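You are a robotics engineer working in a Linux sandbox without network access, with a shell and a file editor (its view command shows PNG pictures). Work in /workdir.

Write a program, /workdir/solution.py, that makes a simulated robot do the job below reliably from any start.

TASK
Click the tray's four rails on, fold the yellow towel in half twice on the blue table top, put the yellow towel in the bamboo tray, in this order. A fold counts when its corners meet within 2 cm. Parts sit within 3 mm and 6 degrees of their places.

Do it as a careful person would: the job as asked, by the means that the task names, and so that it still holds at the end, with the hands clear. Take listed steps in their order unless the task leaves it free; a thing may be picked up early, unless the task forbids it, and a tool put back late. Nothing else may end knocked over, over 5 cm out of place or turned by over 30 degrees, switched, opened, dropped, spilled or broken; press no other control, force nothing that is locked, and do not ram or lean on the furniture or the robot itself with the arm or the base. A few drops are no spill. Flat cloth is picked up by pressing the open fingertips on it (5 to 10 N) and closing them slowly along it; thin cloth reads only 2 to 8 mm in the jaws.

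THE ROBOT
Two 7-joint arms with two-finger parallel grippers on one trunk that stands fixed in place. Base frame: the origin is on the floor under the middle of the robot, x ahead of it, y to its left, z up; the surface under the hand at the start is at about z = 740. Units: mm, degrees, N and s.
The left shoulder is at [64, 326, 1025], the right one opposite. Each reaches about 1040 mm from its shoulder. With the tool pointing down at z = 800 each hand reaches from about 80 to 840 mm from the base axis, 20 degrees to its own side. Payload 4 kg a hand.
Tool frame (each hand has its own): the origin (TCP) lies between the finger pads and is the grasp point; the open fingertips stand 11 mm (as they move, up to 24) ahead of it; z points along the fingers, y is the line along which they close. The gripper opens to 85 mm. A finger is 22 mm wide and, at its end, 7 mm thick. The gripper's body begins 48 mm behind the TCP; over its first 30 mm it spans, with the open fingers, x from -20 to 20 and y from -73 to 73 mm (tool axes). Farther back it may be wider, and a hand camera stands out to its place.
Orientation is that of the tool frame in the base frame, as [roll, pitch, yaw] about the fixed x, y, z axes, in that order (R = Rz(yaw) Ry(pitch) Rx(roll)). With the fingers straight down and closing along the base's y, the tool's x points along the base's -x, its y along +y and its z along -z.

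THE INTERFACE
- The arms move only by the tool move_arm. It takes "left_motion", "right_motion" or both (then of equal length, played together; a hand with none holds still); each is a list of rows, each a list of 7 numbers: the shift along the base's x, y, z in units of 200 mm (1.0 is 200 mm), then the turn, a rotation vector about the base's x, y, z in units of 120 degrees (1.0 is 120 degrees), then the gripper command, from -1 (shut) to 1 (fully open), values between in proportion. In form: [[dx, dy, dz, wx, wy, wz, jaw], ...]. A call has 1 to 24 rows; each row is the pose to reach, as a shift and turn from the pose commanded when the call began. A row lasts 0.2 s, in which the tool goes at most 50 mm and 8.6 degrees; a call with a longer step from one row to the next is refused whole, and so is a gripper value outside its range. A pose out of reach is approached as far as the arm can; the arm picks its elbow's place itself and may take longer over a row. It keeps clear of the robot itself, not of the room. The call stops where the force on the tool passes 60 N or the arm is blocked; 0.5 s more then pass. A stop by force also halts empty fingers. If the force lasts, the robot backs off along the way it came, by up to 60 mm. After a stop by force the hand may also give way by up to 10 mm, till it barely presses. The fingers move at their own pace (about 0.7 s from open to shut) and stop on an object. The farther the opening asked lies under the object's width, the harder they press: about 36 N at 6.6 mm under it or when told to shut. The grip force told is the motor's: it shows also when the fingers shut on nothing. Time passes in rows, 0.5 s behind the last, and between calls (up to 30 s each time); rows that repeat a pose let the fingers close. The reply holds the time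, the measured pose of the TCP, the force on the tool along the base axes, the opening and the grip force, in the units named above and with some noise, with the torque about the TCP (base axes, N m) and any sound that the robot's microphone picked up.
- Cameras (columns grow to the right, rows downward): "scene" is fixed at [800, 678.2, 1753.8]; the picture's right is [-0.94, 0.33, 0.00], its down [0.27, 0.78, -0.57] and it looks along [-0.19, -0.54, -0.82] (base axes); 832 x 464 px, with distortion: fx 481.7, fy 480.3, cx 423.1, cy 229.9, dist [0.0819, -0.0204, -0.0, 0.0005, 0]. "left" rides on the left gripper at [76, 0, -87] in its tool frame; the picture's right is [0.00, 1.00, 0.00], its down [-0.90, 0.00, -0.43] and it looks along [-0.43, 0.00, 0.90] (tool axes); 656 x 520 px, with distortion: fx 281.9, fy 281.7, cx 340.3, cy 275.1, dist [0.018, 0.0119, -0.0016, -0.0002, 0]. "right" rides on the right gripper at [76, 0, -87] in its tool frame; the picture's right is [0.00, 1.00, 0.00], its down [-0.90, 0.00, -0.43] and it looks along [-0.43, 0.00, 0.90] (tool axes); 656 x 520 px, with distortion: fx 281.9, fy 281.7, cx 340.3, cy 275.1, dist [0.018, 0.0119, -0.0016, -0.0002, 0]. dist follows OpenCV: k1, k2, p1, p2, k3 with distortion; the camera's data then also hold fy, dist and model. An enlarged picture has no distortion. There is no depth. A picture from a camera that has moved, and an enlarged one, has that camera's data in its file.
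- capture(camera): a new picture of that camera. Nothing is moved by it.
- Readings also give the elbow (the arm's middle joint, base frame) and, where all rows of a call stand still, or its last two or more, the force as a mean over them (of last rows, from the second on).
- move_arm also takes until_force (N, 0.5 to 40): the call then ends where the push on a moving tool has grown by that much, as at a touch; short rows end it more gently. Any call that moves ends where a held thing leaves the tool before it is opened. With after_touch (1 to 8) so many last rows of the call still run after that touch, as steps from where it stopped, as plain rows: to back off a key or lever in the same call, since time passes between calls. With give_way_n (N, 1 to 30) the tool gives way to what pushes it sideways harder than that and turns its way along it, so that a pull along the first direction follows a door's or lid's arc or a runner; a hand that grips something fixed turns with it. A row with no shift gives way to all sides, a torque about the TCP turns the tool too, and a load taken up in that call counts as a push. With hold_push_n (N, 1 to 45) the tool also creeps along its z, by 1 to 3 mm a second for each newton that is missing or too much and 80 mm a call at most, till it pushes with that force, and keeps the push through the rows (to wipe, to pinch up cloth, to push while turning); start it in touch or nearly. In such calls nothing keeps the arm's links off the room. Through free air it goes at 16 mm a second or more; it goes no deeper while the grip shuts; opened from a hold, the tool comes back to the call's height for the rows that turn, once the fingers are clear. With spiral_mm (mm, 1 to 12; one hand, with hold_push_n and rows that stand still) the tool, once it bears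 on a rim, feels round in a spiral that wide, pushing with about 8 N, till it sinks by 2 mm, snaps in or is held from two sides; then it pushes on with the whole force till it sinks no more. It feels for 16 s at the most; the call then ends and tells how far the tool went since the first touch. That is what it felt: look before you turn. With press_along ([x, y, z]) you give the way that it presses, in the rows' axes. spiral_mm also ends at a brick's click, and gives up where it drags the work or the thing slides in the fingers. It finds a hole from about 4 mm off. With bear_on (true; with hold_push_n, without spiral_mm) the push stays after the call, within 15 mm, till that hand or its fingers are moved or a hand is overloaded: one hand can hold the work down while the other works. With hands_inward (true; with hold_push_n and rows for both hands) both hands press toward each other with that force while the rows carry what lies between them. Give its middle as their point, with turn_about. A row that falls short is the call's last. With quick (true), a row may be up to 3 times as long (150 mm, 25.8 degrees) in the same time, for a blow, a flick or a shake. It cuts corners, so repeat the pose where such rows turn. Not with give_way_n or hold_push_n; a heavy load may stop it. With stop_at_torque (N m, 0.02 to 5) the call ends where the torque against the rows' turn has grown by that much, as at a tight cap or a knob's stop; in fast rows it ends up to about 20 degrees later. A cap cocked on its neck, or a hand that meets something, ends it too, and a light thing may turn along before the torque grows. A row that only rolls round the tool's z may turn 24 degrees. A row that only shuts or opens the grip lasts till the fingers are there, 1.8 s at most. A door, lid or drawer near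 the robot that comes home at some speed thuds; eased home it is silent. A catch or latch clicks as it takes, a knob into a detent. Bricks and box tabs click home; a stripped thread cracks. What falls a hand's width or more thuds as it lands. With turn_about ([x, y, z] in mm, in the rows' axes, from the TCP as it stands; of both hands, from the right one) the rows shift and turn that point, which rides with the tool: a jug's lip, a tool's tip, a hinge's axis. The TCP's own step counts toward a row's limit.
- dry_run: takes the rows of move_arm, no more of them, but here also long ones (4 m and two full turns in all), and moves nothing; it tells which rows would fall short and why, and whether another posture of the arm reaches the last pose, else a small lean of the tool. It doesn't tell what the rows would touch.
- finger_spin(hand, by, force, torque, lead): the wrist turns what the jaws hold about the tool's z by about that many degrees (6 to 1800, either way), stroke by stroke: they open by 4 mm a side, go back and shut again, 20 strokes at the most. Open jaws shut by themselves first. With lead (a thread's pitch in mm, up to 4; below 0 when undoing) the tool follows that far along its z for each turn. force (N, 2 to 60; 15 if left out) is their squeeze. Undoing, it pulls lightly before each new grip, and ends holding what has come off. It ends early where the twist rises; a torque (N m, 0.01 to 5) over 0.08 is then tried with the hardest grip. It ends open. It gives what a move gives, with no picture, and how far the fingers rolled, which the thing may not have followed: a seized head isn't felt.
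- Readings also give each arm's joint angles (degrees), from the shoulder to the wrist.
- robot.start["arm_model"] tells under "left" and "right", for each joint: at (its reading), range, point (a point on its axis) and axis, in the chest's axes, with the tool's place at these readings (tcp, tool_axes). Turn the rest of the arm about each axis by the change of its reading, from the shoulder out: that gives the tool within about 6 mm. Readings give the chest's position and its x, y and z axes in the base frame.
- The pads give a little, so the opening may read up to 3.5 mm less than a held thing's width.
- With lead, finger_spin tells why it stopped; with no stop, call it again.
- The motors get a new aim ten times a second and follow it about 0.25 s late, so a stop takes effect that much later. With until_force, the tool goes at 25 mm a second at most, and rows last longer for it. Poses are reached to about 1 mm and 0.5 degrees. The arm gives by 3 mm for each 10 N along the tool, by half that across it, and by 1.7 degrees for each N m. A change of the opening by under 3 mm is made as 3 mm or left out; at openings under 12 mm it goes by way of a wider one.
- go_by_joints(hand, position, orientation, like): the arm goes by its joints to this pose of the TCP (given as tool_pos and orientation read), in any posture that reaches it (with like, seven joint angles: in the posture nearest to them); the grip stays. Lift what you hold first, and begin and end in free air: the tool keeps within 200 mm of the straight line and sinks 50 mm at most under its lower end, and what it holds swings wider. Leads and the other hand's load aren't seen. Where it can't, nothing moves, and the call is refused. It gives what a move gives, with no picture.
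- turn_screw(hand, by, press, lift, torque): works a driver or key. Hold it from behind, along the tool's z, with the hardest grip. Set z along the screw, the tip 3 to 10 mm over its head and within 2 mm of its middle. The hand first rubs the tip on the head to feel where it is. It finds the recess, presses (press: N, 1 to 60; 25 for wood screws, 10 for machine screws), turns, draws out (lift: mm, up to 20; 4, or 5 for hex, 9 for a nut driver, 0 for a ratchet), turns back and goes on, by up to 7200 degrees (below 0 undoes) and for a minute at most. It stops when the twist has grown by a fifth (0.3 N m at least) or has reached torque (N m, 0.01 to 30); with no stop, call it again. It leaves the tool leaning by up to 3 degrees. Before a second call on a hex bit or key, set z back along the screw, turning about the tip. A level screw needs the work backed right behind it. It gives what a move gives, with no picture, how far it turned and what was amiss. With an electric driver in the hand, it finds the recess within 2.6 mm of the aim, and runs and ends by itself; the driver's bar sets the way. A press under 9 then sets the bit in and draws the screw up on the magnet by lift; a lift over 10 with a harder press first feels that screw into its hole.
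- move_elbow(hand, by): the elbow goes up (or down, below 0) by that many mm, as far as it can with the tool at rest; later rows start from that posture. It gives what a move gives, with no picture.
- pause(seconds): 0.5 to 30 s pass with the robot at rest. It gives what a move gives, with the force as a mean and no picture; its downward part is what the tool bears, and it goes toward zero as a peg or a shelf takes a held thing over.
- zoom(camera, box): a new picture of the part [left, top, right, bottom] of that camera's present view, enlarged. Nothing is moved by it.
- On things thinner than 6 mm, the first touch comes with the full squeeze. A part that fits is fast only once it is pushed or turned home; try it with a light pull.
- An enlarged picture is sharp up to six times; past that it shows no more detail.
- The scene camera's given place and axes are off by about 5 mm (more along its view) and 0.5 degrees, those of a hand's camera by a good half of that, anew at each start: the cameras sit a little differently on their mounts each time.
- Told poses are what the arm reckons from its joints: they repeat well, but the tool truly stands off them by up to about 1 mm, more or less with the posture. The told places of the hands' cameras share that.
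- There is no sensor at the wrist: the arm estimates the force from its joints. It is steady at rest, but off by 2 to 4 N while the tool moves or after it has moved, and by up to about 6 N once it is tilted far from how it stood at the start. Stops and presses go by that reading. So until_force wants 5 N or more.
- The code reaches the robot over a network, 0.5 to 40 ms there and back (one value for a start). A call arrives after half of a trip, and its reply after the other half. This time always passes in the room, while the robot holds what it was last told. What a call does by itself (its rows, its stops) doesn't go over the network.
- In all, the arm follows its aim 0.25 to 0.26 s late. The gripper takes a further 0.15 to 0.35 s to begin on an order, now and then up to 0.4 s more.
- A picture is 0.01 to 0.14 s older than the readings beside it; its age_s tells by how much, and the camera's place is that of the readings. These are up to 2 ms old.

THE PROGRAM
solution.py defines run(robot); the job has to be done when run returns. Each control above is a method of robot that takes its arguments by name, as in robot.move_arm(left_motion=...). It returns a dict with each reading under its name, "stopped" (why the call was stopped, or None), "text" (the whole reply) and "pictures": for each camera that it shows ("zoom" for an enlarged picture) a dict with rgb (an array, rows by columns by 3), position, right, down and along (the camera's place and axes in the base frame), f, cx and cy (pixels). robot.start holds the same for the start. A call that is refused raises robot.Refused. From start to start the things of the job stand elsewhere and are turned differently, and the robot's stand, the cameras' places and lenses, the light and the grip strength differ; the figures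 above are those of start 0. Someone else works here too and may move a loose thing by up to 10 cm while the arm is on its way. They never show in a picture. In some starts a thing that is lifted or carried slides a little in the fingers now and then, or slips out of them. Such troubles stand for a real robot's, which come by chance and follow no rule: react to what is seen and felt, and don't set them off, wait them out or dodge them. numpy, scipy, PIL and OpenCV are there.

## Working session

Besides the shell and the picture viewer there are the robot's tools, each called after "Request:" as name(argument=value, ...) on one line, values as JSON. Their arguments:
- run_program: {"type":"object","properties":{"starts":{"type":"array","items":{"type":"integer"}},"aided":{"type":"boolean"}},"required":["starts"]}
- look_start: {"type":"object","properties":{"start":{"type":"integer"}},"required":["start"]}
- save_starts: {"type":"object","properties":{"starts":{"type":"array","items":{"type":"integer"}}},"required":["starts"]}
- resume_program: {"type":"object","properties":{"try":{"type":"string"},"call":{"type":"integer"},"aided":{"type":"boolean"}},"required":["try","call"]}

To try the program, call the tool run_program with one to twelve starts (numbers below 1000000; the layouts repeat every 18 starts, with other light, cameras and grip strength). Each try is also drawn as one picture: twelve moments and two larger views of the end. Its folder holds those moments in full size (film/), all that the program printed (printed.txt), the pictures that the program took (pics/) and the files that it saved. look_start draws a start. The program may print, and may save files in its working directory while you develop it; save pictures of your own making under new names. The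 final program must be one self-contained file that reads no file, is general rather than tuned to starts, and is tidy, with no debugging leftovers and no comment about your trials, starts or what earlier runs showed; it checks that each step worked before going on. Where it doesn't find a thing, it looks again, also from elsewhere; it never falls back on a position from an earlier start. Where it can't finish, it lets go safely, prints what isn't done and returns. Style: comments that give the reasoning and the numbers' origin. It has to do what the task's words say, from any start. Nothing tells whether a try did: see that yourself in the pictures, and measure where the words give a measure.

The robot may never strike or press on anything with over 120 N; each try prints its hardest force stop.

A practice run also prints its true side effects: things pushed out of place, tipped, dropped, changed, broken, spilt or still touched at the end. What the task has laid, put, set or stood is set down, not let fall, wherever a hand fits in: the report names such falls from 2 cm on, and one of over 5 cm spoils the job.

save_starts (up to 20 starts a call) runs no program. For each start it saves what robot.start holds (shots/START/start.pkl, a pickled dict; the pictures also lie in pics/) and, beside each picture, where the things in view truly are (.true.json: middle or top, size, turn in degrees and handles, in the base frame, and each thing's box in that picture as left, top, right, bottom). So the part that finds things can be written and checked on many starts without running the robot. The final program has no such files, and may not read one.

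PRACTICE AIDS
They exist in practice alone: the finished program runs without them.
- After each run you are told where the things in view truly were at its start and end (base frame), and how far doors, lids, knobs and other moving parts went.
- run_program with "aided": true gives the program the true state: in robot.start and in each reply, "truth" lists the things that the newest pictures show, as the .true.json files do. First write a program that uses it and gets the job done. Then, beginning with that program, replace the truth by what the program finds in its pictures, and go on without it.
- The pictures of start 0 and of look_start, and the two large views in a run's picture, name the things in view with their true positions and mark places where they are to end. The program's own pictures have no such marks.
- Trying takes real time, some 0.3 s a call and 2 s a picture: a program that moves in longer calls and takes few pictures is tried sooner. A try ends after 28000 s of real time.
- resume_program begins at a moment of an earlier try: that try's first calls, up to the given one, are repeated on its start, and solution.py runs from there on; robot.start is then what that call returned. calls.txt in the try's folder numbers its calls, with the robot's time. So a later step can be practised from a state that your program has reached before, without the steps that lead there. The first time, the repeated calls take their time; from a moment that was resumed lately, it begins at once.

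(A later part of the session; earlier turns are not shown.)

View /workdir/pics/m.png

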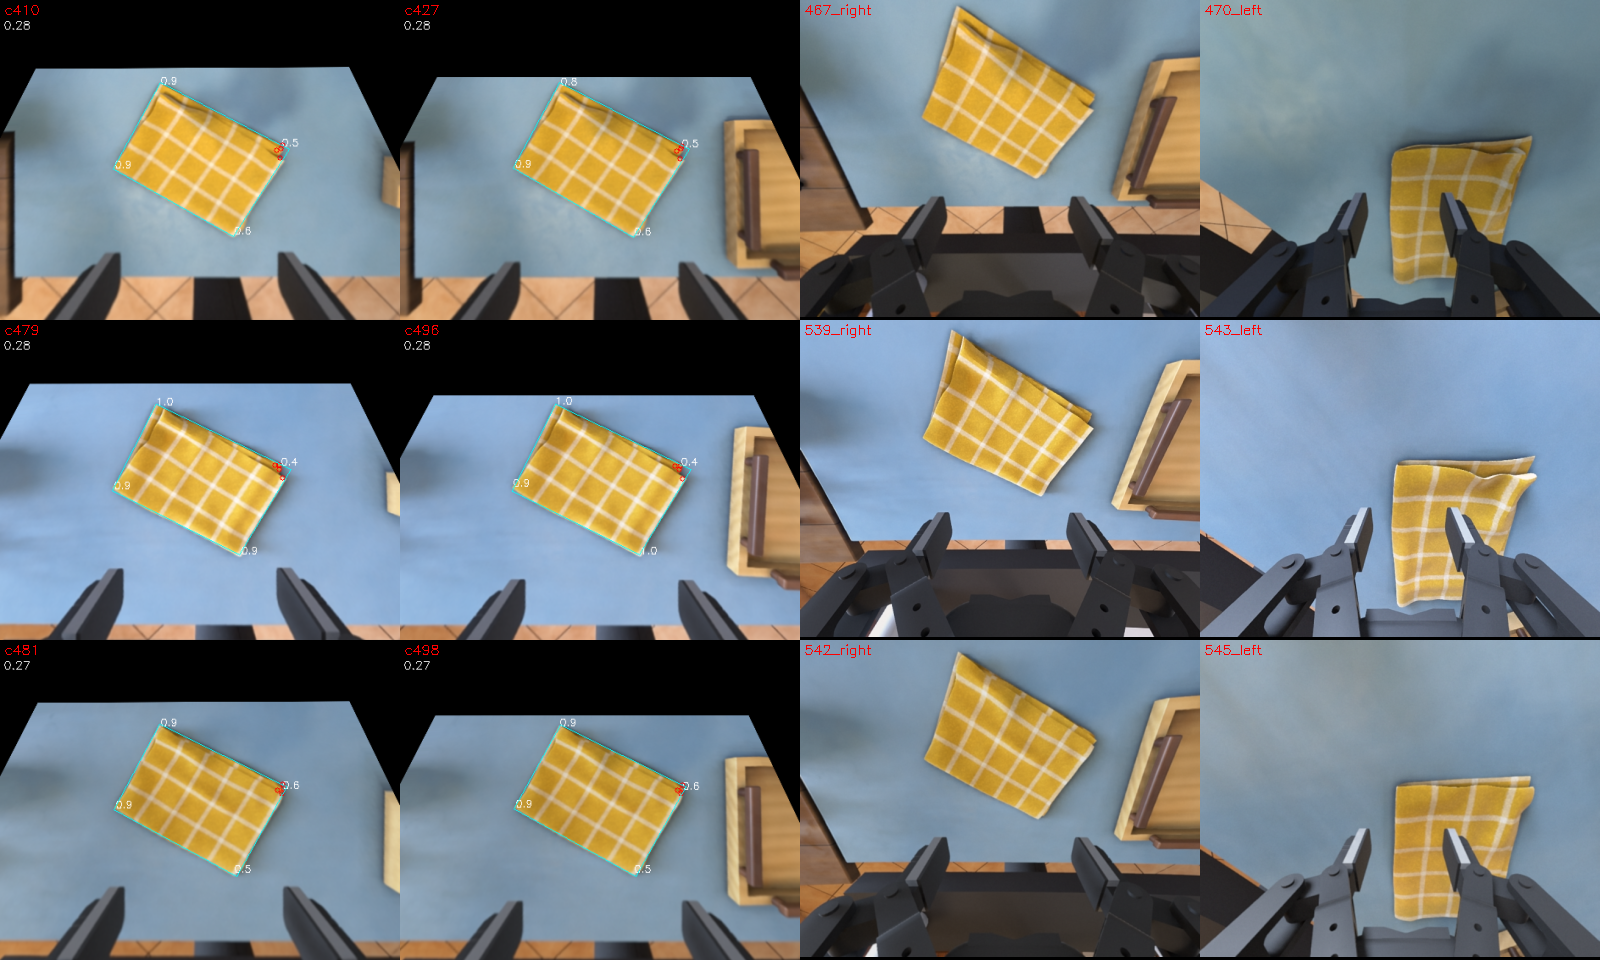

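```bash
cd /workdir/dev; wc -l *.py; cat b.sh; cat lib.py
```

```text
    18 an1.py
    10 an2.py
    18 an3.py
    24 an4.py
    19 an5.py
    14 chk.py
    11 crop.py
    58 cx.py
     2 d24.py
    67 dbg.py
    15 ds.py
    48 e1.py
    25 e2.py
    91 e3.py
    40 e4.py
     4 ed.py
   110 ex.py
   268 foldwork.py
    10 ld.py
   409 lib.py
    10 m1.py
     5 m2.py
    14 m3.py
    13 mont.py
    13 off.py
    29 offl.py
     8 ortho.py
   154 rails.py
   372 railwork.py
    10 rows.py
     8 t1.py
     9 t10.py
    11 t11.py
     9 t2.py
    26 t3.py
    10 t4.py
     7 t5.py
    18 t6.py
     5 t7.py
    12 t8.py
     8 t9.py
    16 t_inhand.py
     3 t_inhand2.py
    19 t_rails.py
    28 t_roll.py
    12 t_roll2.py
   103 towel.py
   194 towelwork.py
    91 tray.py
     2 var.py
     9 x1.py
    18 x2.py
    18 x3.py
    25 x4.py
    23 x5.py
    20 x6.py
    26 x7.py
    19 x8.py
     8 x9.py
    11 xq.py
  2657 total
#!/bin/sh
cd /workdir/dev; F=""; for f in lib tray rails railwork towel towelwork foldwork; do [ -f $f.py ] && F="$F $f.py"; done
cat $F dbg.py "$@" > ../solution.py; python3 -m py_compile ../solution.py && rm -rf ../__pycache__; python3 chk.py; date
from collections import namedtuple

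import cv2
import numpy as np
from scipy import ndimage
from scipy.optimize import least_squares
from scipy.spatial.transform import Rotation

HANDS = ("left", "right")
OTHER = {"left": "right", "right": "left"}
SIDE = {"left": 1.0, "right": -1.0}
SHOULDER = {"left": np.array([64.0, 326.0, 1025.0]), "right": np.array([64.0, -326.0, 1025.0])}
UPPER_ARM, FOREARM, WRIST = 421.0, 314.0, 310.0     # from the arm model; WRIST ends at the TCP
REACH = 712.0                               # shoulder to wrist: 735 with a straight elbow, less a margin
TIP = 24.0                                  # nearly shut fingertips stand this far ahead of the TCP
CAMERA = np.array([76.0, 0.0, -87.0])       # a hand camera's place in the tool frame
GAZE = np.array([-0.125, 0.0, 0.992])       # halfway between the picture's top and the fingertips
TABLE_Z = 740.0
TABLE_HALF = np.array([314.0, 487.0])       # of the blue top, along x and y
UP, DOWN = np.array([0.0, 0.0, 1.0]), [0.0, 0.0, -1.0]


class Mishap(Exception):
    """A step went wrong in a way that a new look and another try may mend."""


class Stuck(Exception):
    """A step can't be done; the text says why."""


def unit(v):
    v = np.asarray(v, float)
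    return v / max(np.linalg.norm(v), 1e-9)


def way(deg):
    return np.array([np.cos(np.radians(deg)), np.sin(np.radians(deg))])


def angle(v):
    return float(np.degrees(np.arctan2(v[1], v[0])))


def wrap(deg, period=360.0):
    return (deg + period / 2) % period - period / 2


def across(v):
    return np.array([-v[1], v[0]])


def at(xy, z):
    return np.array([xy[0], xy[1], z], float)


def dist(a, b):
    return float(np.linalg.norm(np.asarray(a, float) - np.asarray(b, float)))


def ramp(value, low, high):
    return np.clip((value - low) / (high - low), 0, 1)


def grid(centre, heading, half, z, cell):
    """Points of a level rectangle; rows run along heading, columns to its left."""
    u = np.arange(-half[0], half[0] + cell / 2, cell)[:, None, None]
    v = np.arange(-half[1], half[1] + cell / 2, cell)[None, :, None]
    return at(centre, z) + u * at(way(heading), 0) + v * at(across(way(heading)), 0)


def disc(radius):
    return cv2.getStructuringElement(cv2.MORPH_ELLIPSE, (2 * int(round(radius)) + 1,) * 2)


def largest_patch(mask):
    labels, count = ndimage.label(mask)
    return labels == 1 + np.bincount(labels.ravel())[1:].argmax() if count else mask


# ---------------------------------------------------------------- poses

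def pose(point, heading, lean=(0.0, 0.0), opening=85.0):
    """A hand's state as [x, y, z, heading, lean x, lean y, opening].

    heading is the compass direction of the tool's x (the camera's side) with the fingers
    down; it is never wrapped, so that paths keep off the wrist's stop at about +-180.
    lean then tips the fingers toward that level direction by its length in degrees."""
    return np.array([*point, heading, *lean, opening], float)


def swing(lean):
    return Rotation.from_rotvec([lean[1], -lean[0], 0.0], degrees=True).as_matrix()


def axes(q):
    c, s = way(q[3])
    return swing(q[4:6]) @ np.array([[c, s, 0.0], [s, -c, 0.0], [0.0, 0.0, -1.0]])


def changed(q, point=None, heading=None, lean=None, opening=None, shift=(0, 0, 0)):
    return pose((q[:3] if point is None else np.asarray(point, float)) + shift,
                q[3] if heading is None else heading, q[4:6] if lean is None else lean,
                q[6] if opening is None else opening)


def tip_of(q):
    return q[:3] + TIP * axes(q)[:, 2]


def tip_pose(tip, heading, lean=(0.0, 0.0), opening=85.0):
    """The pose that has the shut fingertips at that point."""
    q = pose(tip, heading, lean, opening)
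    q[:3] -= TIP * axes(q)[:, 2]
    return q


def finger_pose(q, toward):
    """Shift a pose so that one open finger's tip stands where the shut tips would, and the other
    finger beside it in that level direction. The tips draw back by 13 mm as the jaws open fully."""
    _, y, z = axes(q).T
    return changed(q, shift=np.sign(y[:2] @ toward) * y * q[6] / 2 + 13 * (q[6] / 85) ** 2 * z)


def in_reach(hand, q):
    """Whether the arm, elbow up, gets there without straightening or bending the wrist to its stop (117)."""
    z = axes(q)[:, 2]
    line = q[:3] - WRIST * z - SHOULDER[hand]
    span = np.linalg.norm(line)
    if not 300 < span <= REACH:
        return False
    line /= span
    at_wrist = np.arccos((span ** 2 + FOREARM ** 2 - UPPER_ARM ** 2) / (2 * span * FOREARM))
    forearm = line * np.cos(at_wrist) - unit(UP - line[2] * line) * np.sin(at_wrist)
    return forearm @ z > np.cos(np.radians(107))


def outward(hand, point):
    return angle(np.asarray(point[:2]) - SHOULDER[hand][:2])


def heading_near(hand, point, heading, period=360.0):
    """The same heading, counted from the middle of the wrist's range (camera outward)."""
    middle = outward(hand, point)
    return middle + wrap(heading - middle, period)


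def reaching(hand, tip, heading, lean=(0.0, 0.0), opening=85.0):
    """Fingertips at tip, leaning away from the shoulder by as little as the reach demands."""
    for extra in range(0, 90, 2):
        q = tip_pose(tip, heading, lean + extra * way(outward(hand, tip)), opening)
        if in_reach(hand, q):
            return q
    return tip_pose(tip, heading, lean, opening)


def viewing(hand, point, heading, distance):
    """The pose that has point in the middle of what the hand's camera sees past the open fingers."""
    for lean in range(0, 60, 2):
        q = pose(point, heading, lean * way(outward(hand, point)))
        q[:3] -= axes(q) @ (CAMERA + distance * GAZE)
        if in_reach(hand, q):
            break
    return q


def aside(hand, busy=(0.0, 0.0)):
    """Where an idle hand waits, clear of the busy one and of its camera's view."""
    return pose((400.0, SIDE[hand] * np.clip(SIDE[hand] * busy[1] + 320, 400, 640), 1020.0), 0.0)


# ---------------------------------------------------------------- pictures

class View:
    """A hand camera's picture, freed of distortion, with its colours measured against the blue top.

    red is log(R/G) and yellow is log(G/B), each less the top's own value, so that neither shade nor
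    colour cast matters. Measured (red, yellow): top (0, 0), rail (0.45, 0.3), tray (0.4, 0.52),
    towel (0.45, 0.9 and more), the towel's stripes (0.25, 0.3)."""

    def __init__(self, picture, mount, opening, tint=None):
        self.K = np.array([[picture["f"], 0, picture["cx"]],
                           [0, picture.get("fy", picture["f"]), picture["cy"]], [0, 0, 1.0]])
        self.told = (np.array(picture["position"], float),
                     np.array([picture["right"], picture["down"], picture["along"]], float))
        self.correct(mount)
        rows, cols = picture["rgb"].shape[:2]
        u, v = cv2.initUndistortRectifyMap(self.K, np.array(picture.get("dist", np.zeros(5)), float),
                                           None, self.K, (cols, rows), cv2.CV_32FC1)
        rgb = cv2.remap(picture["rgb"].astype(np.float32), u, v, cv2.INTER_LINEAR, None, cv2.BORDER_REPLICATE)
        self.log = np.log(cv2.GaussianBlur(rgb, (0, 0), 0.6) + 12.0)
        # The fingertips begin 0.10 to 0.16 below the optical axis, the knuckles 0.33 below it.
        side, low = np.abs(u - self.K[0, 2]) / self.K[0, 0], (v - self.K[1, 2]) / self.K[1, 1]
        gap, tips = opening / 255.0, 0.08 + 0.06 * opening / 85.0
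        fingers = (low > tips) & (side > gap - 0.04) & (side < gap + 0.16 + 1.2 * (low - tips))
        self.seen = (u > 1) & (u < cols - 2) & (v > 1) & (v < rows - 2) & ~fingers & (low < 0.30)
        chroma = self.log[..., :2] - self.log[..., 1:]
        if tint is None:        # the top is the one large bluish thing in a first, wide view
            tint = chroma[self.seen][np.argsort(chroma[self.seen].sum(1))[self.seen.sum() // 8]]
        like_top = self.seen & (np.abs(chroma - tint).max(2) < 0.1)
        self.tint = np.median(chroma[like_top], axis=0) if like_top.sum() > 5000 else tint
        self.red, self.yellow = np.moveaxis(chroma - self.tint, 2, 0)
        self.blue = self.seen & (np.abs(self.red) < 0.14) & (np.abs(self.yellow) < 0.2)
        self.dyed = self.seen & (self.yellow - self.red > 0.4) & (self.yellow > 0.7)

    def correct(self, mount):
        """mount: how far the camera truly sits off its told place (mm) and axes (degrees)."""
        place, R = self.told
        self.place = place + mount[:3] @ R
        self.R = Rotation.from_rotvec(mount[3:], degrees=True).as_matrix() @ R

    def pixels(self, points):
        c = (np.asarray(points, float) - self.place) @ self.R.T @ self.K.T
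        return np.clip(c[..., :2] / np.maximum(c[..., 2:], 1e-3), -5000, 5000)

    def on_level(self, pixels, z):
        rays = np.column_stack([pixels, np.ones(len(pixels))]) @ np.linalg.inv(self.K).T @ self.R
        return self.place + rays * ((z - self.place[2]) / rays[:, 2])[:, None]

    def sample(self, points, image):
        """The image's values at a 2-d array of points; 0 outside the picture."""
        uv = self.pixels(points).astype(np.float32)
        return cv2.remap(image.astype(np.float32), uv[..., 0], uv[..., 1], cv2.INTER_LINEAR)

    def shows(self, points):
        return self.sample(points, self.seen) > 0.99

    def region(self, outline):
        """The pixels within a convex outline of points in space."""
        mask = np.zeros(self.seen.shape, np.uint8)
        ahead = outline[(outline - self.place) @ self.R[2] > 30]
        if len(ahead):
            cv2.fillConvexPoly(mask, cv2.convexHull(np.round(self.pixels(ahead)).astype(np.int32)), 1)
        return mask > 0

    def edges(self, points, normals, span):
        """For each point of an expected outline: how far out (mm) the colour changes most."""
        steps = np.linspace(-span, span, 41)
        line = points[:, None] + steps[None, :, None] * normals[:, None]
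        profile = ndimage.gaussian_filter1d(self.sample(line, self.log), 1.0, axis=1)
        slope = np.linalg.norm(np.gradient(profile, steps, axis=1), axis=2)
        k = np.clip(slope.argmax(1), 1, len(steps) - 2)
        a, b, c = (slope[np.arange(len(k)), k + i] for i in (-1, 0, 1))
        between = np.clip(0.5 * (a - c) / np.minimum(a - 2 * b + c, -1e-6), -1, 1)
        return steps[k] + between * (steps[1] - steps[0])


# ---------------------------------------------------------------- the robot at its table

class Bench:
    """The arms and their cameras, with what is known of the table and the tray."""

    def __init__(self, robot):
        self.robot = robot
        self.q = {h: pose((0, 0, 0), -180.0 * SIDE[h]) for h in HANDS}
        self.mount = {h: np.zeros(6) for h in HANDS}
        self.tint = {h: None for h in HANDS}
        self.table = None           # middle of the blue top
        self.overview = []
        self.tray = None            # x, y and the heading of its length
        self.filled = set()         # sides of the tray that have their rail
        self.clicks = 0
        self.towel = None           # where to look for the towel first
        self.take(robot.start)

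    def take(self, reply):
        """Rows are relative, so each call starts from the pose that was last measured."""
        self.reply = reply
        self.clicks += "snap" in str(reply.get("heard"))
        for h in HANDS:
            R = Rotation.from_euler("xyz", reply[h + "_orientation"], degrees=True).as_matrix()
            lean = unit(R[:2, 2]) * np.degrees(np.arccos(np.clip(-R[2, 2], -1, 1)))
            heading = angle((swing(lean).T @ R)[:2, 0])
            old = self.q[h]
            self.q[h] = pose(reply[h + "_tool_pos"], old[3] + wrap(heading - old[3]), lean, old[6])

    def width(self, hand):
        return self.reply[hand + "_grip_width"]

    def rows(self, hand, states):
        start = self.q[hand]
        return [[*((q[:3] - start[:3]) / 200.0),
                 *(Rotation.from_matrix(axes(q) @ axes(start).T).as_rotvec(degrees=True) / 120.0),
                 float(np.clip(q[6] / 42.5 - 1, -1, 1))] for q in states]

    def move(self, step=42.0, turn=7.5, rest=0, **goals):
        """Go through one pose or a list of poses for each hand named, in rows of at most step mm and
        turn degrees; other keywords go to move_arm. Tells whether a touch that was asked for ended it."""
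        paths = {h: np.atleast_2d(goals.pop(h)) for h in HANDS if h in goals}
        states = {h: [] for h in paths}
        last = {h: self.q[h] for h in paths}
        for k in range(len(next(iter(paths.values())))):
            gaps = [paths[h][k] - last[h] for h in paths]
            n = int(np.ceil(max(max(np.linalg.norm(g[:3]) / step, np.linalg.norm(g[3:6]) / turn, 1)
                                for g in gaps)))
            for h, gap in zip(paths, gaps):
                states[h] += [last[h] + gap * (i + 1) / n for i in range(n)]
                last[h] = paths[h][k]
        for h in paths:
            states[h] += [last[h]] * rest
        total = len(states[h])
        size = int(np.ceil(total / np.ceil(total / 20)))
        for i in range(0, total, size):
            part = {h: states[h][i:i + size] for h in paths}
            try:
                reply = self.robot.move_arm(**{h + "_motion": self.rows(h, part[h]) for h in paths}, **goals)
            except self.robot.Refused as refusal:
                raise Mishap(f"a move was refused: {refusal}")
            for h in paths:
                self.q[h] = part[h][-1].copy()
            self.take(reply)
            if reply["stopped"] and "as much as was asked" in reply["stopped"]:
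                return True
            if reply["stopped"] and "spiral_mm" not in goals:
                raise Mishap(reply["stopped"].split(";")[0])
            if "out of reach" in reply["text"]:
                raise Mishap("a pose was out of reach")
        return False

    def can_do(self, stations):
        """Whether the arms would get through these poses, one for each hand named at each station."""
        try:
            reply = self.robot.dry_run(**{h + "_motion": self.rows(h, [s[h] for s in stations]) for h in stations[0]})
        except self.robot.Refused:
            return False
        return reply["text"].startswith("every row is in reach")

    def reset_posture(self, hand, q):
        """Go to q with the shoulder bent forward and the elbow up: all joints are mid-range there."""
        side, bearing = SIDE[hand], outward(hand, q)
        like = [-side * bearing, 25, 0, 85, 0, 70, -side * (q[3] - bearing)]
        try:
            reply = self.robot.go_by_joints(
                hand=hand, position=q[:3].tolist(), like=[float(a) for a in like],
                orientation=Rotation.from_matrix(axes(q)).as_euler("xyz", degrees=True).tolist())
        except self.robot.Refused:      # the posture stays as it is, which mostly does as well
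            self.move(**{hand: changed(q, opening=self.q[hand][6])})
            return
        self.q[hand] = changed(q, opening=self.q[hand][6])
        self.take(reply)

    def part(self):
        """Of two hands that stand one behind the other, the nearer has its wrist under the other's
        elbow and can't rise. So it draws aside at the height it has."""
        if self.q["left"][1] - self.q["right"][1] < 160:
            for hand in sorted(HANDS, key=lambda h: self.q[h][0]):
                q, y = self.q[hand], np.clip(self.q[OTHER[hand]][1] + 250 * SIDE[hand], -300, 300)
                goal = {hand: reaching(hand, (tip_of(q)[0], y, tip_of(q)[2]), q[3], opening=q[6])}
                if SIDE[hand] * (y - q[1]) > 100 and self.can_do([goal]):
                    return self.move(**goal)

    def go_empty(self, drift=60, **goals):
        """Move empty hands high over the table. Near the shoulder the arm's first and third joints
        drift apart, until the elbow sinks or a joint meets its stop: that is set right here."""
        def in_turn():      # who goes toward its own side goes first
            for hand in sorted(goals, key=lambda h: SIDE[h] * (self.q[h][1] - goals[h][1])):
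                self.go_empty(drift, **{hand: goals[hand]})

        self.part()
        if len(goals) == 2 and self.q["left"][1] - self.q["right"][1] < 160:
            return in_turn()
        for hand in goals:
            joints = self.reply[hand + "_joint angles"]
            if abs(joints[2]) > drift or joints[3] < 0:
                self.lift(hand, 950)
                self.reset_posture(hand, pose((520.0, 300.0 * SIDE[hand], 1000.0), 0.0))
        # Arms that move together make way for each other with their elbows, but may meet on the way.
        if len(goals) == 2 and not self.can_do([goals]):
            return in_turn()
        self.move(**goals)

    def grip(self, hand, opening):
        self.move(**{hand: changed(self.q[hand], opening=opening)})

    def lift(self, hand, z):
        """Straight up to z at least, leaning only if the reach demands it."""
        q = self.q[hand]
        if q[2] < z:
            self.move(**{hand: reaching(hand, tip_of(q) + (z - q[2]) * UP, q[3], q[4:6], q[6])})

    def look(self, hand):
        picture = self.robot.capture(camera=hand)["pictures"][hand]
        view = View(picture, self.mount[hand], self.width(hand), self.tint[hand])
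        self.tint[hand] = view.tint
        return view

    def look_at(self, hand, xy, distance, heading=0.0):
        """A picture of that place on the table, with the other hand out of the way."""
        goal = viewing(hand, at(xy, TABLE_Z), heading, distance)
        self.go_empty(**{OTHER[hand]: aside(OTHER[hand], goal), hand: goal})
        return self.look(hand)

    def look_over(self):
        """Two pictures, the left hand's and the right hand's, that together show all within reach."""
        self.go_empty(**{h: viewing(h, at(self.table + [-70, 240 * SIDE[h]], TABLE_Z), 0, 530) for h in HANDS})
        self.overview = [self.look(hand) for hand in HANDS]
        return self.overview

    def inside(self, xy):
        """How far xy lies within the edges of the blue top."""
        return (TABLE_HALF - np.abs(np.asarray(xy)[..., :2] - self.table)).min(-1)


def find_table(views):
    """The middle of the top's rectangle that takes in the most blue and the least else."""
    cell = 4.0
    level = grid((620.0, 0.0), 0, (700, 900), TABLE_Z, cell)
    votes = sum(v.sample(level, 2.0 * largest_patch(v.blue) - v.seen) for v in views)
    score = ndimage.uniform_filter(votes, 2 * (TABLE_HALF // cell) + 1, mode="constant")
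    return level[np.unravel_index(score.argmax(), score.shape)][:2]
```

```bash
cd /workdir/dev; cat foldwork.py; cat x5.py var.py m3.py
```

```text
# ---------------------------------------------------------------- holding the towel by an edge

# How a hand holds an edge: its fingertips lie depth behind that edge and inset within the side edge.
# turn is its heading less that of the line from the right hand to the left; lean is how it lets go.
Hold = namedtuple("Hold", "depth inset turn lean")
PINCH = 42.0            # so much cloth buckles up between the jaws; less is too stiff
BITE, NIP = 26.0, 18.0  # a corner held flat: the fingertips' depth, and their inset
P = dict(short1=2.0, shear=8.0, z1=18.0, zl1=0.0, inset=20.0, taut1=0.9, crease1={'left': 227.0, 'right': 226.0}, tries=4, tol=3.0, gain=2.0,
         pat=None, gap2=2.0, short2=10.0, in2=2.0, taut2=0.9, H=65.0, lift=70.0, sl=-12.0, sz=20.0, sy=-47.0, slean=5.0, sopen=34.0)


def find_corner(bench, view, guess, outward):
    """The corner of the cloth, within 50 mm of guess, that points in that direction."""
    level = grid(guess, angle(outward), (70, 50), TABLE_Z + 2, 1.0)
    reddish = (view.sample(level, view.red) > 0.22) & view.shows(level) & (bench.inside(level) > 3)
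    labels, count = ndimage.label(ndimage.binary_opening(reddish, disc(1)))
    dye = np.bincount(labels[view.sample(level, view.dyed) > 0.5], minlength=count + 2)[1:]
    points = level[labels == 1 + dye.argmax()][:, :2]
    reach = (points - guess) @ unit(outward)
    if dye.max() < 200 or reach.max() > 66:
        raise Mishap("a corner of the towel is not where it should be")
    # The middle of the outermost 4 mm of a right-angled corner lies 3 mm behind its point.
    return points[reach > reach.max() - 4].mean(0) + 3 * unit(outward)


def find_crease(view, guess, ahead):
    """How far beyond guess the cloth ends in that direction."""
    level = grid(guess, angle(ahead), (60, 15), TABLE_Z + 6, 1.0)
    blue = (view.sample(level, view.red) < 0.22) & view.shows(level)
    return float(np.median(np.where(blue.any(0), blue.argmax(0), 120))) - 60


def pinch_edge(bench, holds, corners, heading, inward, lean=2.5):
    """One finger pins the cloth, the other stands just off its edge and sweeps that up against the first.
    The jaws lean a little, so that the outer finger surely reaches the top."""
    def astride(corners):
        tips = {h: corners[h] + PINCH * inward - SIDE[h] * holds[h].inset * way(heading) for h in holds}
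        return {h: finger_pose(reaching(h, at(tips[h], TABLE_Z + 8), heading + holds[h].turn, lean * inward, PINCH + 12), -inward)
                for h in holds}

    hover(bench, astride(corners), 70)
    seen = {h: find_corner(bench, bench.look(h), corners[h], SIDE[h] * way(heading) - inward) for h in holds}
    if max(dist(seen[h], corners[h]) for h in holds) > 25:
        raise Mishap("the towel has been moved")
    bench.move(**astride(seen))
    bench.move(**{h: bench.q[h] for h in holds}, rest=6, hold_push_n=12)
    bench.move(**{h: [changed(bench.q[h], opening=w, shift=at(inward, 0) * (bench.q[h][6] - w) / 2)
                      for w in np.linspace(bench.q[h][6] - 4, 0, 11)] for h in holds}, rest=2, hold_push_n=12)
    if min(bench.width(h) for h in holds) < 0.7:
        raise Mishap("the fingers missed the cloth")
    return seen


def scoop(bench, hand, corner, heading, inward, layers):
    """Go under the edge beside the other hand, which holds it up, run along it and take the corner flat
    between the pads. A pinch there would curl the corner and shift its layers. Returns where it lay."""
    def jaws(far, depth, opening, rise=0.0):
        # At 58 degrees the open knuckles just clear the top; the lower finger is 7 mm thick.
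        tip = at(corner + far * along + depth * inward, TABLE_Z + 7 + rise)
        return finger_pose(tip_pose(tip, heading - 180, 58 * inward, opening), inward)

    along = way(heading)
    entry = (tip_of(bench.q[OTHER[hand]])[:2] - corner) @ along - 90
    bench.move(**{hand: [jaws(entry, -30, 70, 150), jaws(entry, -15, 70)]})
    seen = find_corner(bench, bench.look(hand), corner, -along - inward)
    dbg_seen(bench, corner, seen)
    bench.move(**{hand: jaws(entry, BITE + 6, 70)}, step=8)
    corner = corner + along * ((seen - corner) @ along)
    bench.move(**{hand: jaws(NIP, BITE, 50)}, step=8)
    bench.move(**{hand: [jaws(NIP, BITE, w) for w in (40, 30, 22, 14, 6, 0)]}, rest=2)
    dbg_mark(bench, "scooped", 0)
    if bench.width(hand) < 0.7 * layers:
        raise Mishap("the fingers did not get the corner")
    return corner


def take_side(bench, corner, crease, inward, hold, layers):
    """Take a side of the folded towel: the left hand pinches it near the crease, where the layers can't
    shift, and lifts it; the right hand scoops the loose corners."""
    along = unit(crease - corner)
    crease = pinch_edge(bench, {"left": hold}, {"left": crease - 8 * along}, angle(along), inward)["left"]
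    carry(bench, [{"left": changed(bench.q["left"], shift=at(-8 * along, P['lift']))}], 12)
    return {"left": crease, "right": scoop(bench, "right", corner, angle(along), inward, layers)}


def holding(holds, corners, heading, ahead, place, share=1.0):
    """The hands in the upright planes that run ahead from these corners. place(hand) tells how far and
    how high; share is the part of its last lean that a hand has by then."""
    station = {}
    for hand, hold in holds.items():
        far, high = place(hand)
        spot = corners[hand] - SIDE[hand] * hold.inset * way(heading) + far * ahead
        station[hand] = reaching(hand, at(spot, TABLE_Z + high), heading + hold.turn, share * hold.lean * ahead, 0)
    return station


def ends(middle, heading, width):
    return {h: middle + SIDE[h] * way(heading) * width / 2 for h in HANDS}


def hang_up(bench, holds, corners, heading, inward, goal, turn, height, least=0.35):
    """Peel the cloth off the top by its held edge, and swing it round until that edge stands so high
    over the goal with that heading. The hands keep their distance."""
    sense = np.sign(inward @ across(way(heading)))
    start = (corners["left"] + corners["right"]) / 2
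    width = dist(*(tip_of(bench.q[h]) for h in HANDS)) + sum(hold.inset for hold in holds.values())
    stations = []
    for done, rise in ((0.0, 0.12), (0.3, 0.4), (0.6, 0.7), (0.85, 1.0), (1.0, 1.0)):
        turned = heading + done * (turn - heading)
        middle = start + done * (goal - start) + inward * (35 + 0.35 * height * rise) * (1 - done)
        stations.append(holding(holds, ends(middle, turned, width), turned, sense * across(way(turned)),
                                lambda h: (0.0, rise * (height - holds[h].depth)), 1 - (1 - least) * (0.15 + 0.85 * done)))
    carry(bench, stations, 20)
    return ends(goal, turn, width)


def release(bench, holds, poses, outward, wide=44.0):
    """Open so that the held edge springs flat, with the finger still that could drag it. A hand that
    has a finger under the cloth draws it out before it rises."""
    under = {h: holds[h].lean > 0 for h in holds}
    opened = {h: [finger_pose(changed(poses[h], opening=w), -outward if under[h] else outward)
                  for w in np.linspace(12, 24 if under[h] else wide, 4)] for h in holds}
    bench.move(**opened)
    dbg_mark(bench, "open")
    away = {h: [-(30 + 20 * (holds[h].lean > 45)) * axes(poses[h])[:, 2] * [1, 1, holds[h].lean < 45] + z * UP if under[h]
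                else (z + 30) * UP for z in (0, 50)] for h in holds}
    bench.move(**{h: [reaching(h, tip_of(q[-1]) + shift, q[-1][3], q[-1][4:6], q[-1][6]) for shift in away[h]]
                  for h, q in opened.items()}, step=10)
    dbg_mark(bench, "off")


def smooth(bench, spots, heading, outward):
    """A pinched edge stays arched. Shut fingertips brush that out, just above the doubled cloth."""
    def tips(far, high):
        return {h: reaching(h, at(spots[h] + far * outward, TABLE_Z + high), heading, opening=0) for h in spots}

    path = [tips(*place) for place in P['pat']]
    bench.move(**path[0], rest=2)
    bench.move(**{h: [s[h] for s in path[1:]] for h in spots}, step=10)
    dbg_mark(bench, "smoothed")


# ---------------------------------------------------------------- folding

class Fold:
    """Lay the lower part of the hanging cloth ahead from about these corners, and the upper part back
    on it. Turning an edge over would leave the held part tucked under; this way it keeps its face up."""

    def __init__(self, bench, holds, corners, heading, length, overhang=0.0):
        self.bench, self.holds, self.corners, self.heading = bench, holds, corners, heading
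        self.ahead = across(way(heading)) * (1 if heading < 80 else -1)
        self.shift = {h: 0.0 for h in HANDS}
        self.crease = (length - overhang) / 2 - 3       # the bend itself takes 6 mm
        self.top = {h: self.crease + overhang - holds[h].depth for h in HANDS}      # from there to the fingertips

    def go(self, place, share, step=15):
        corners = {h: self.corners[h] + self.shift[h] * way(self.heading) for h in HANDS}
        station = holding(self.holds, corners, self.heading, self.ahead, lambda h: place(h, self.top[h]), share)
        carry(self.bench, [station], step)
        return station

    def touch_down(self, brush):
        """The lower edge meets the top at a flat angle, so that it trails instead of stubbing."""
        self.go(lambda h, top: (40 - brush, self.crease + top + 8), 0.35)
        self.go(lambda h, top: (80, self.crease + top - 19), 0.35)

    def lay_lower(self, overshoot=45):
        self.go(lambda h, top: (self.crease + overshoot, top), 0.3)
        self.go(lambda h, top: (self.crease + 5, top - 2), 0.3)

    def find_corners(self):
        """Each hand goes by its own camera, whose error cancels between taking a corner and laying it.
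        Sideways the left just follows the right, so that the held edge is neither stretched nor slack."""
        side, width = way(self.heading), (self.corners["left"] - self.corners["right"]) @ way(self.heading)
        self.corners = {h: find_corner(self.bench, self.bench.look(h), self.corners[h], SIDE[h] * side - self.ahead)
                        for h in HANDS}
        dbg_corners(self.bench, self.corners)
        self.corners["left"] += side * (width - (self.corners["left"] - self.corners["right"]) @ side)

    def lay_upper(self, taut):
        """The crease rolls back while the upper part is drawn taut, and stays once that lies on the lower."""
        self.go(lambda h, top: (self.crease, 0) + taut[h] * top * way(128), 0.6, 12)
        self.go(lambda h, top: (self.crease - 0.73 * top, 0.3 * top), 0.9, 12)

    def lower_lengths(self):
        inset = {h: -SIDE[h] * 35 * way(self.heading) for h in HANDS}
        return {h: self.crease + find_crease(self.bench.look(h), self.corners[h] + self.crease * self.ahead + inset[h], self.ahead)
                for h in HANDS}

    def set_down(self, short, high):
        return self.go(lambda h, top: (self.crease - top + short[h], high[h]), 1.0, 12)


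def first_fold(bench, shape):
    """Take the left hem, and leave the towel with both hems toward the robot."""
    far, near = hem_of(shape)
    heading = angle(far - near)
    inward = -across(way(heading))
    holds = {h: Hold(38.0, P['inset'], 0.0, 0.0) for h in HANDS}
    corners = pinch_edge(bench, holds, {"left": far, "right": near}, heading, inward)
    # The right hand needs 160 mm beside the tray for the second fold.
    middle, ahead = np.array([near_x(bench) + 35, free_y(bench, TOWEL[1] + 130, 60) + 65]), way(0)
    corners = hang_up(bench, holds, corners, heading, inward, middle - 40 * ahead, 90, TOWEL[0] + 30)
    fold = Fold(bench, holds, {h: corners[h] + 40 * ahead for h in HANDS}, 90, TOWEL[0])
    fold.touch_down(40)
    taut, shift = P['taut1'], 0.0
    for attempt in range(P['tries']):
        if attempt:
            fold.go(lambda h, top: (fold.crease - 0.45 * top, 0.7 * top), 0.6)
            fold.shift = {h: 0.0 for h in HANDS}
        fold.lay_lower()
        fold.find_corners()
        fold.shift = {h: shift for h in HANDS}
        fold.lay_upper({h: taut for h in HANDS})
        errors = {h: length - P['crease1'][h] for h, length in fold.lower_lengths().items()}
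        dbg_trial(bench, (taut, shift), list(errors.values()))
        if max(map(abs, errors.values())) <= P['tol']:
            break
        taut = np.clip(taut + (errors["left"] + errors["right"]) / 2 / 190, 0.75, 1.0)
        shift = np.clip(shift - (errors["left"] - errors["right"]) / P['gain'], -30, 30)
    fold.shift = {h: P['shear'] for h in HANDS}
    fold.holds = {h: holds[h]._replace(lean=P['zl1']) for h in HANDS}
    down = fold.set_down({h: P['short1'] for h in HANDS}, {h: P['z1'] for h in HANDS})
    release(bench, holds, down, -ahead)
    if P['pat']:
        smooth(bench, {h: tip_of(down[h])[:2] for h in HANDS}, 90, -ahead)
    bench.towel = middle + ahead * TOWEL[0] / 4


def second_fold(bench, shape):
    """Take the right side, and leave the towel with its corners away from the robot."""
    corner, crease = shape.side(3)
    heading, turn = angle(crease - corner), P['H']
    inward, ahead = across(way(heading)), across(way(turn))
    holds = {"left": Hold(36.0, 26.0, 0.0, -5.0), "right": Hold(BITE, NIP + 7, -180.0, 58.0)}
    corners = take_side(bench, corner, crease, inward, holds["left"], 2)
    middle = np.array([near_x(bench) + 195, free_y(bench, 480, 30)])
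    corners = hang_up(bench, holds, corners, heading, inward, middle - 90 * ahead, turn, TOWEL[1] + 30)
    fold = Fold(bench, holds, {h: corners[h] + 90 * ahead for h in HANDS}, turn, TOWEL[1])
    fold.touch_down(90)
    fold.lay_lower()
    fold.find_corners()
    fold.shift = {'right': P['in2'], 'left': P['in2'] + P['gap2']}
    fold.lay_upper({h: P['taut2'] for h in HANDS})
    dbg_trial(bench, P['taut2'], list(fold.lower_lengths().values()))
    release(bench, holds, fold.set_down({"left": 0, "right": P['short2']}, {"left": 10, "right": 14}), -ahead)
    bench.towel = middle + ahead * TOWEL[1] / 4


def stow(bench, shape):
    """Carry the twice folded towel by its crease, where the layers can't shift, and draw it in over the
    tray's far rail. Let down on its end it would buckle; this way it trails and comes to lie flat."""
    left, right = shape.side(1)
    heading, turn = angle(left - right), 90 + wrap(bench.tray[2] - 90, 180)
    inward, ahead = -across(way(heading)), -across(way(turn))
    holds = {h: Hold(38.0, 26.0, 0.0, P['sl']) for h in HANDS}
    corners = pinch_edge(bench, holds, {"left": left, "right": right}, heading, inward, P['slean'])
    corners = hang_up(bench, holds, corners, heading, inward, shape.corners.mean(0), turn, 265)
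    corners = ends(bench.tray[:2], turn, dist(*corners.values()))
    # 140 mm hang from the fingers, which go round the rail's top (106 ahead, 52 high) at about 85 mm.
    for far, high, share in ((155, 225, 0), (150, 165, 0), (106, 140, 0), (60, 123, 0.2), (30, 92, 0.4), (10, 55, 0.7),
                             (-5, 28, 1), (P['sy'], P['sz'], 1)):
        down = holding(holds, corners, turn, ahead, lambda h: (far, high), share)
        carry(bench, [down], 15)
    release(bench, holds, down, -ahead, P['sopen'])
    bench.towel = bench.tray[:2]
def park(A):
    drag_tray(A,np.array([max(A.table[0]-TABLE_HALF[0]+130,450),-290,A.tray[2]+wrap(90-A.tray[2],180)]))
def st1(A,S):
    first_fold(A,S)
def st2(A):
    C=see_towel(A,360); S=C.shape(0); log('FOLD1',S.lengths,S.faults,S.skew)
    second_fold(A,S)
def st3(A):
    C=see_towel(A,300); S=C.shape(P['H']); log('FOLD2',S.lengths,S.faults,S.skew,S.corners)
    locate_tray(A); park(A)
    C=see_towel(A,300)
    VERB[0]=2; stow(A,C.shape(P['H'])); VERB[0]=1
    C=see_towel(A,300); S=C.shape(0); log('STOWED',S.lengths,S.faults,S.corners.mean(0),A.tray)
def towel_stage(A):
    if tray_box(A.tray)[:,1].max()>-225:
        drag_tray(A,np.array([min(A.tray[0],600),-345,A.tray[2]-wrap(A.tray[2],180)]))
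    while 1:
        C,S=spread(A); log('SPREAD',S.lengths,S.faults,S.skew)
        try: st1(A,S); st2(A); st3(A); return
        except Mishap as e:
            log('MISHAP',_tb.format_exc()[-430:].replace('\n',' '))
            if A.reply['time_s']>P.get('until',0): raise
            let_go(A)
COMMON=dict(until=500)
VARIANTS=[dict(z1=35.,short1=9.),dict(z1=28.,short1=6.,zl1=-30.),dict(z1=48.,short1=15.,zl1=-15.),dict(z1=12.,short1=2.,zl1=-45.)]
def layout(robot):
    L=_pickle.load(open('/workdir/dev/layouts.pkl','rb')); t=[t for t in robot.start['truth'] if 'bamboo' in t['name'] and 'centre' in t]
    return min(L,key=lambda k:dist(L[k][1],t[0]['centre'][:2])+abs(wrap(L[k][2]-t[0]['yaw'],180))/3) if t else 0
def run(robot):
    global PICS; PICS=1
    A = Bench(robot)
    try:
        k=layout(robot); v=VARIANTS[k%len(VARIANTS)]; P.update(COMMON); P.update(v)
        survey(A)
        click_rails_on(A)
        log('RAILS DONE',k,v); keep(A)
        towel_stage(A)
    except Exception as e:
        log('FAILED',_tb.format_exc()[-500:])
```

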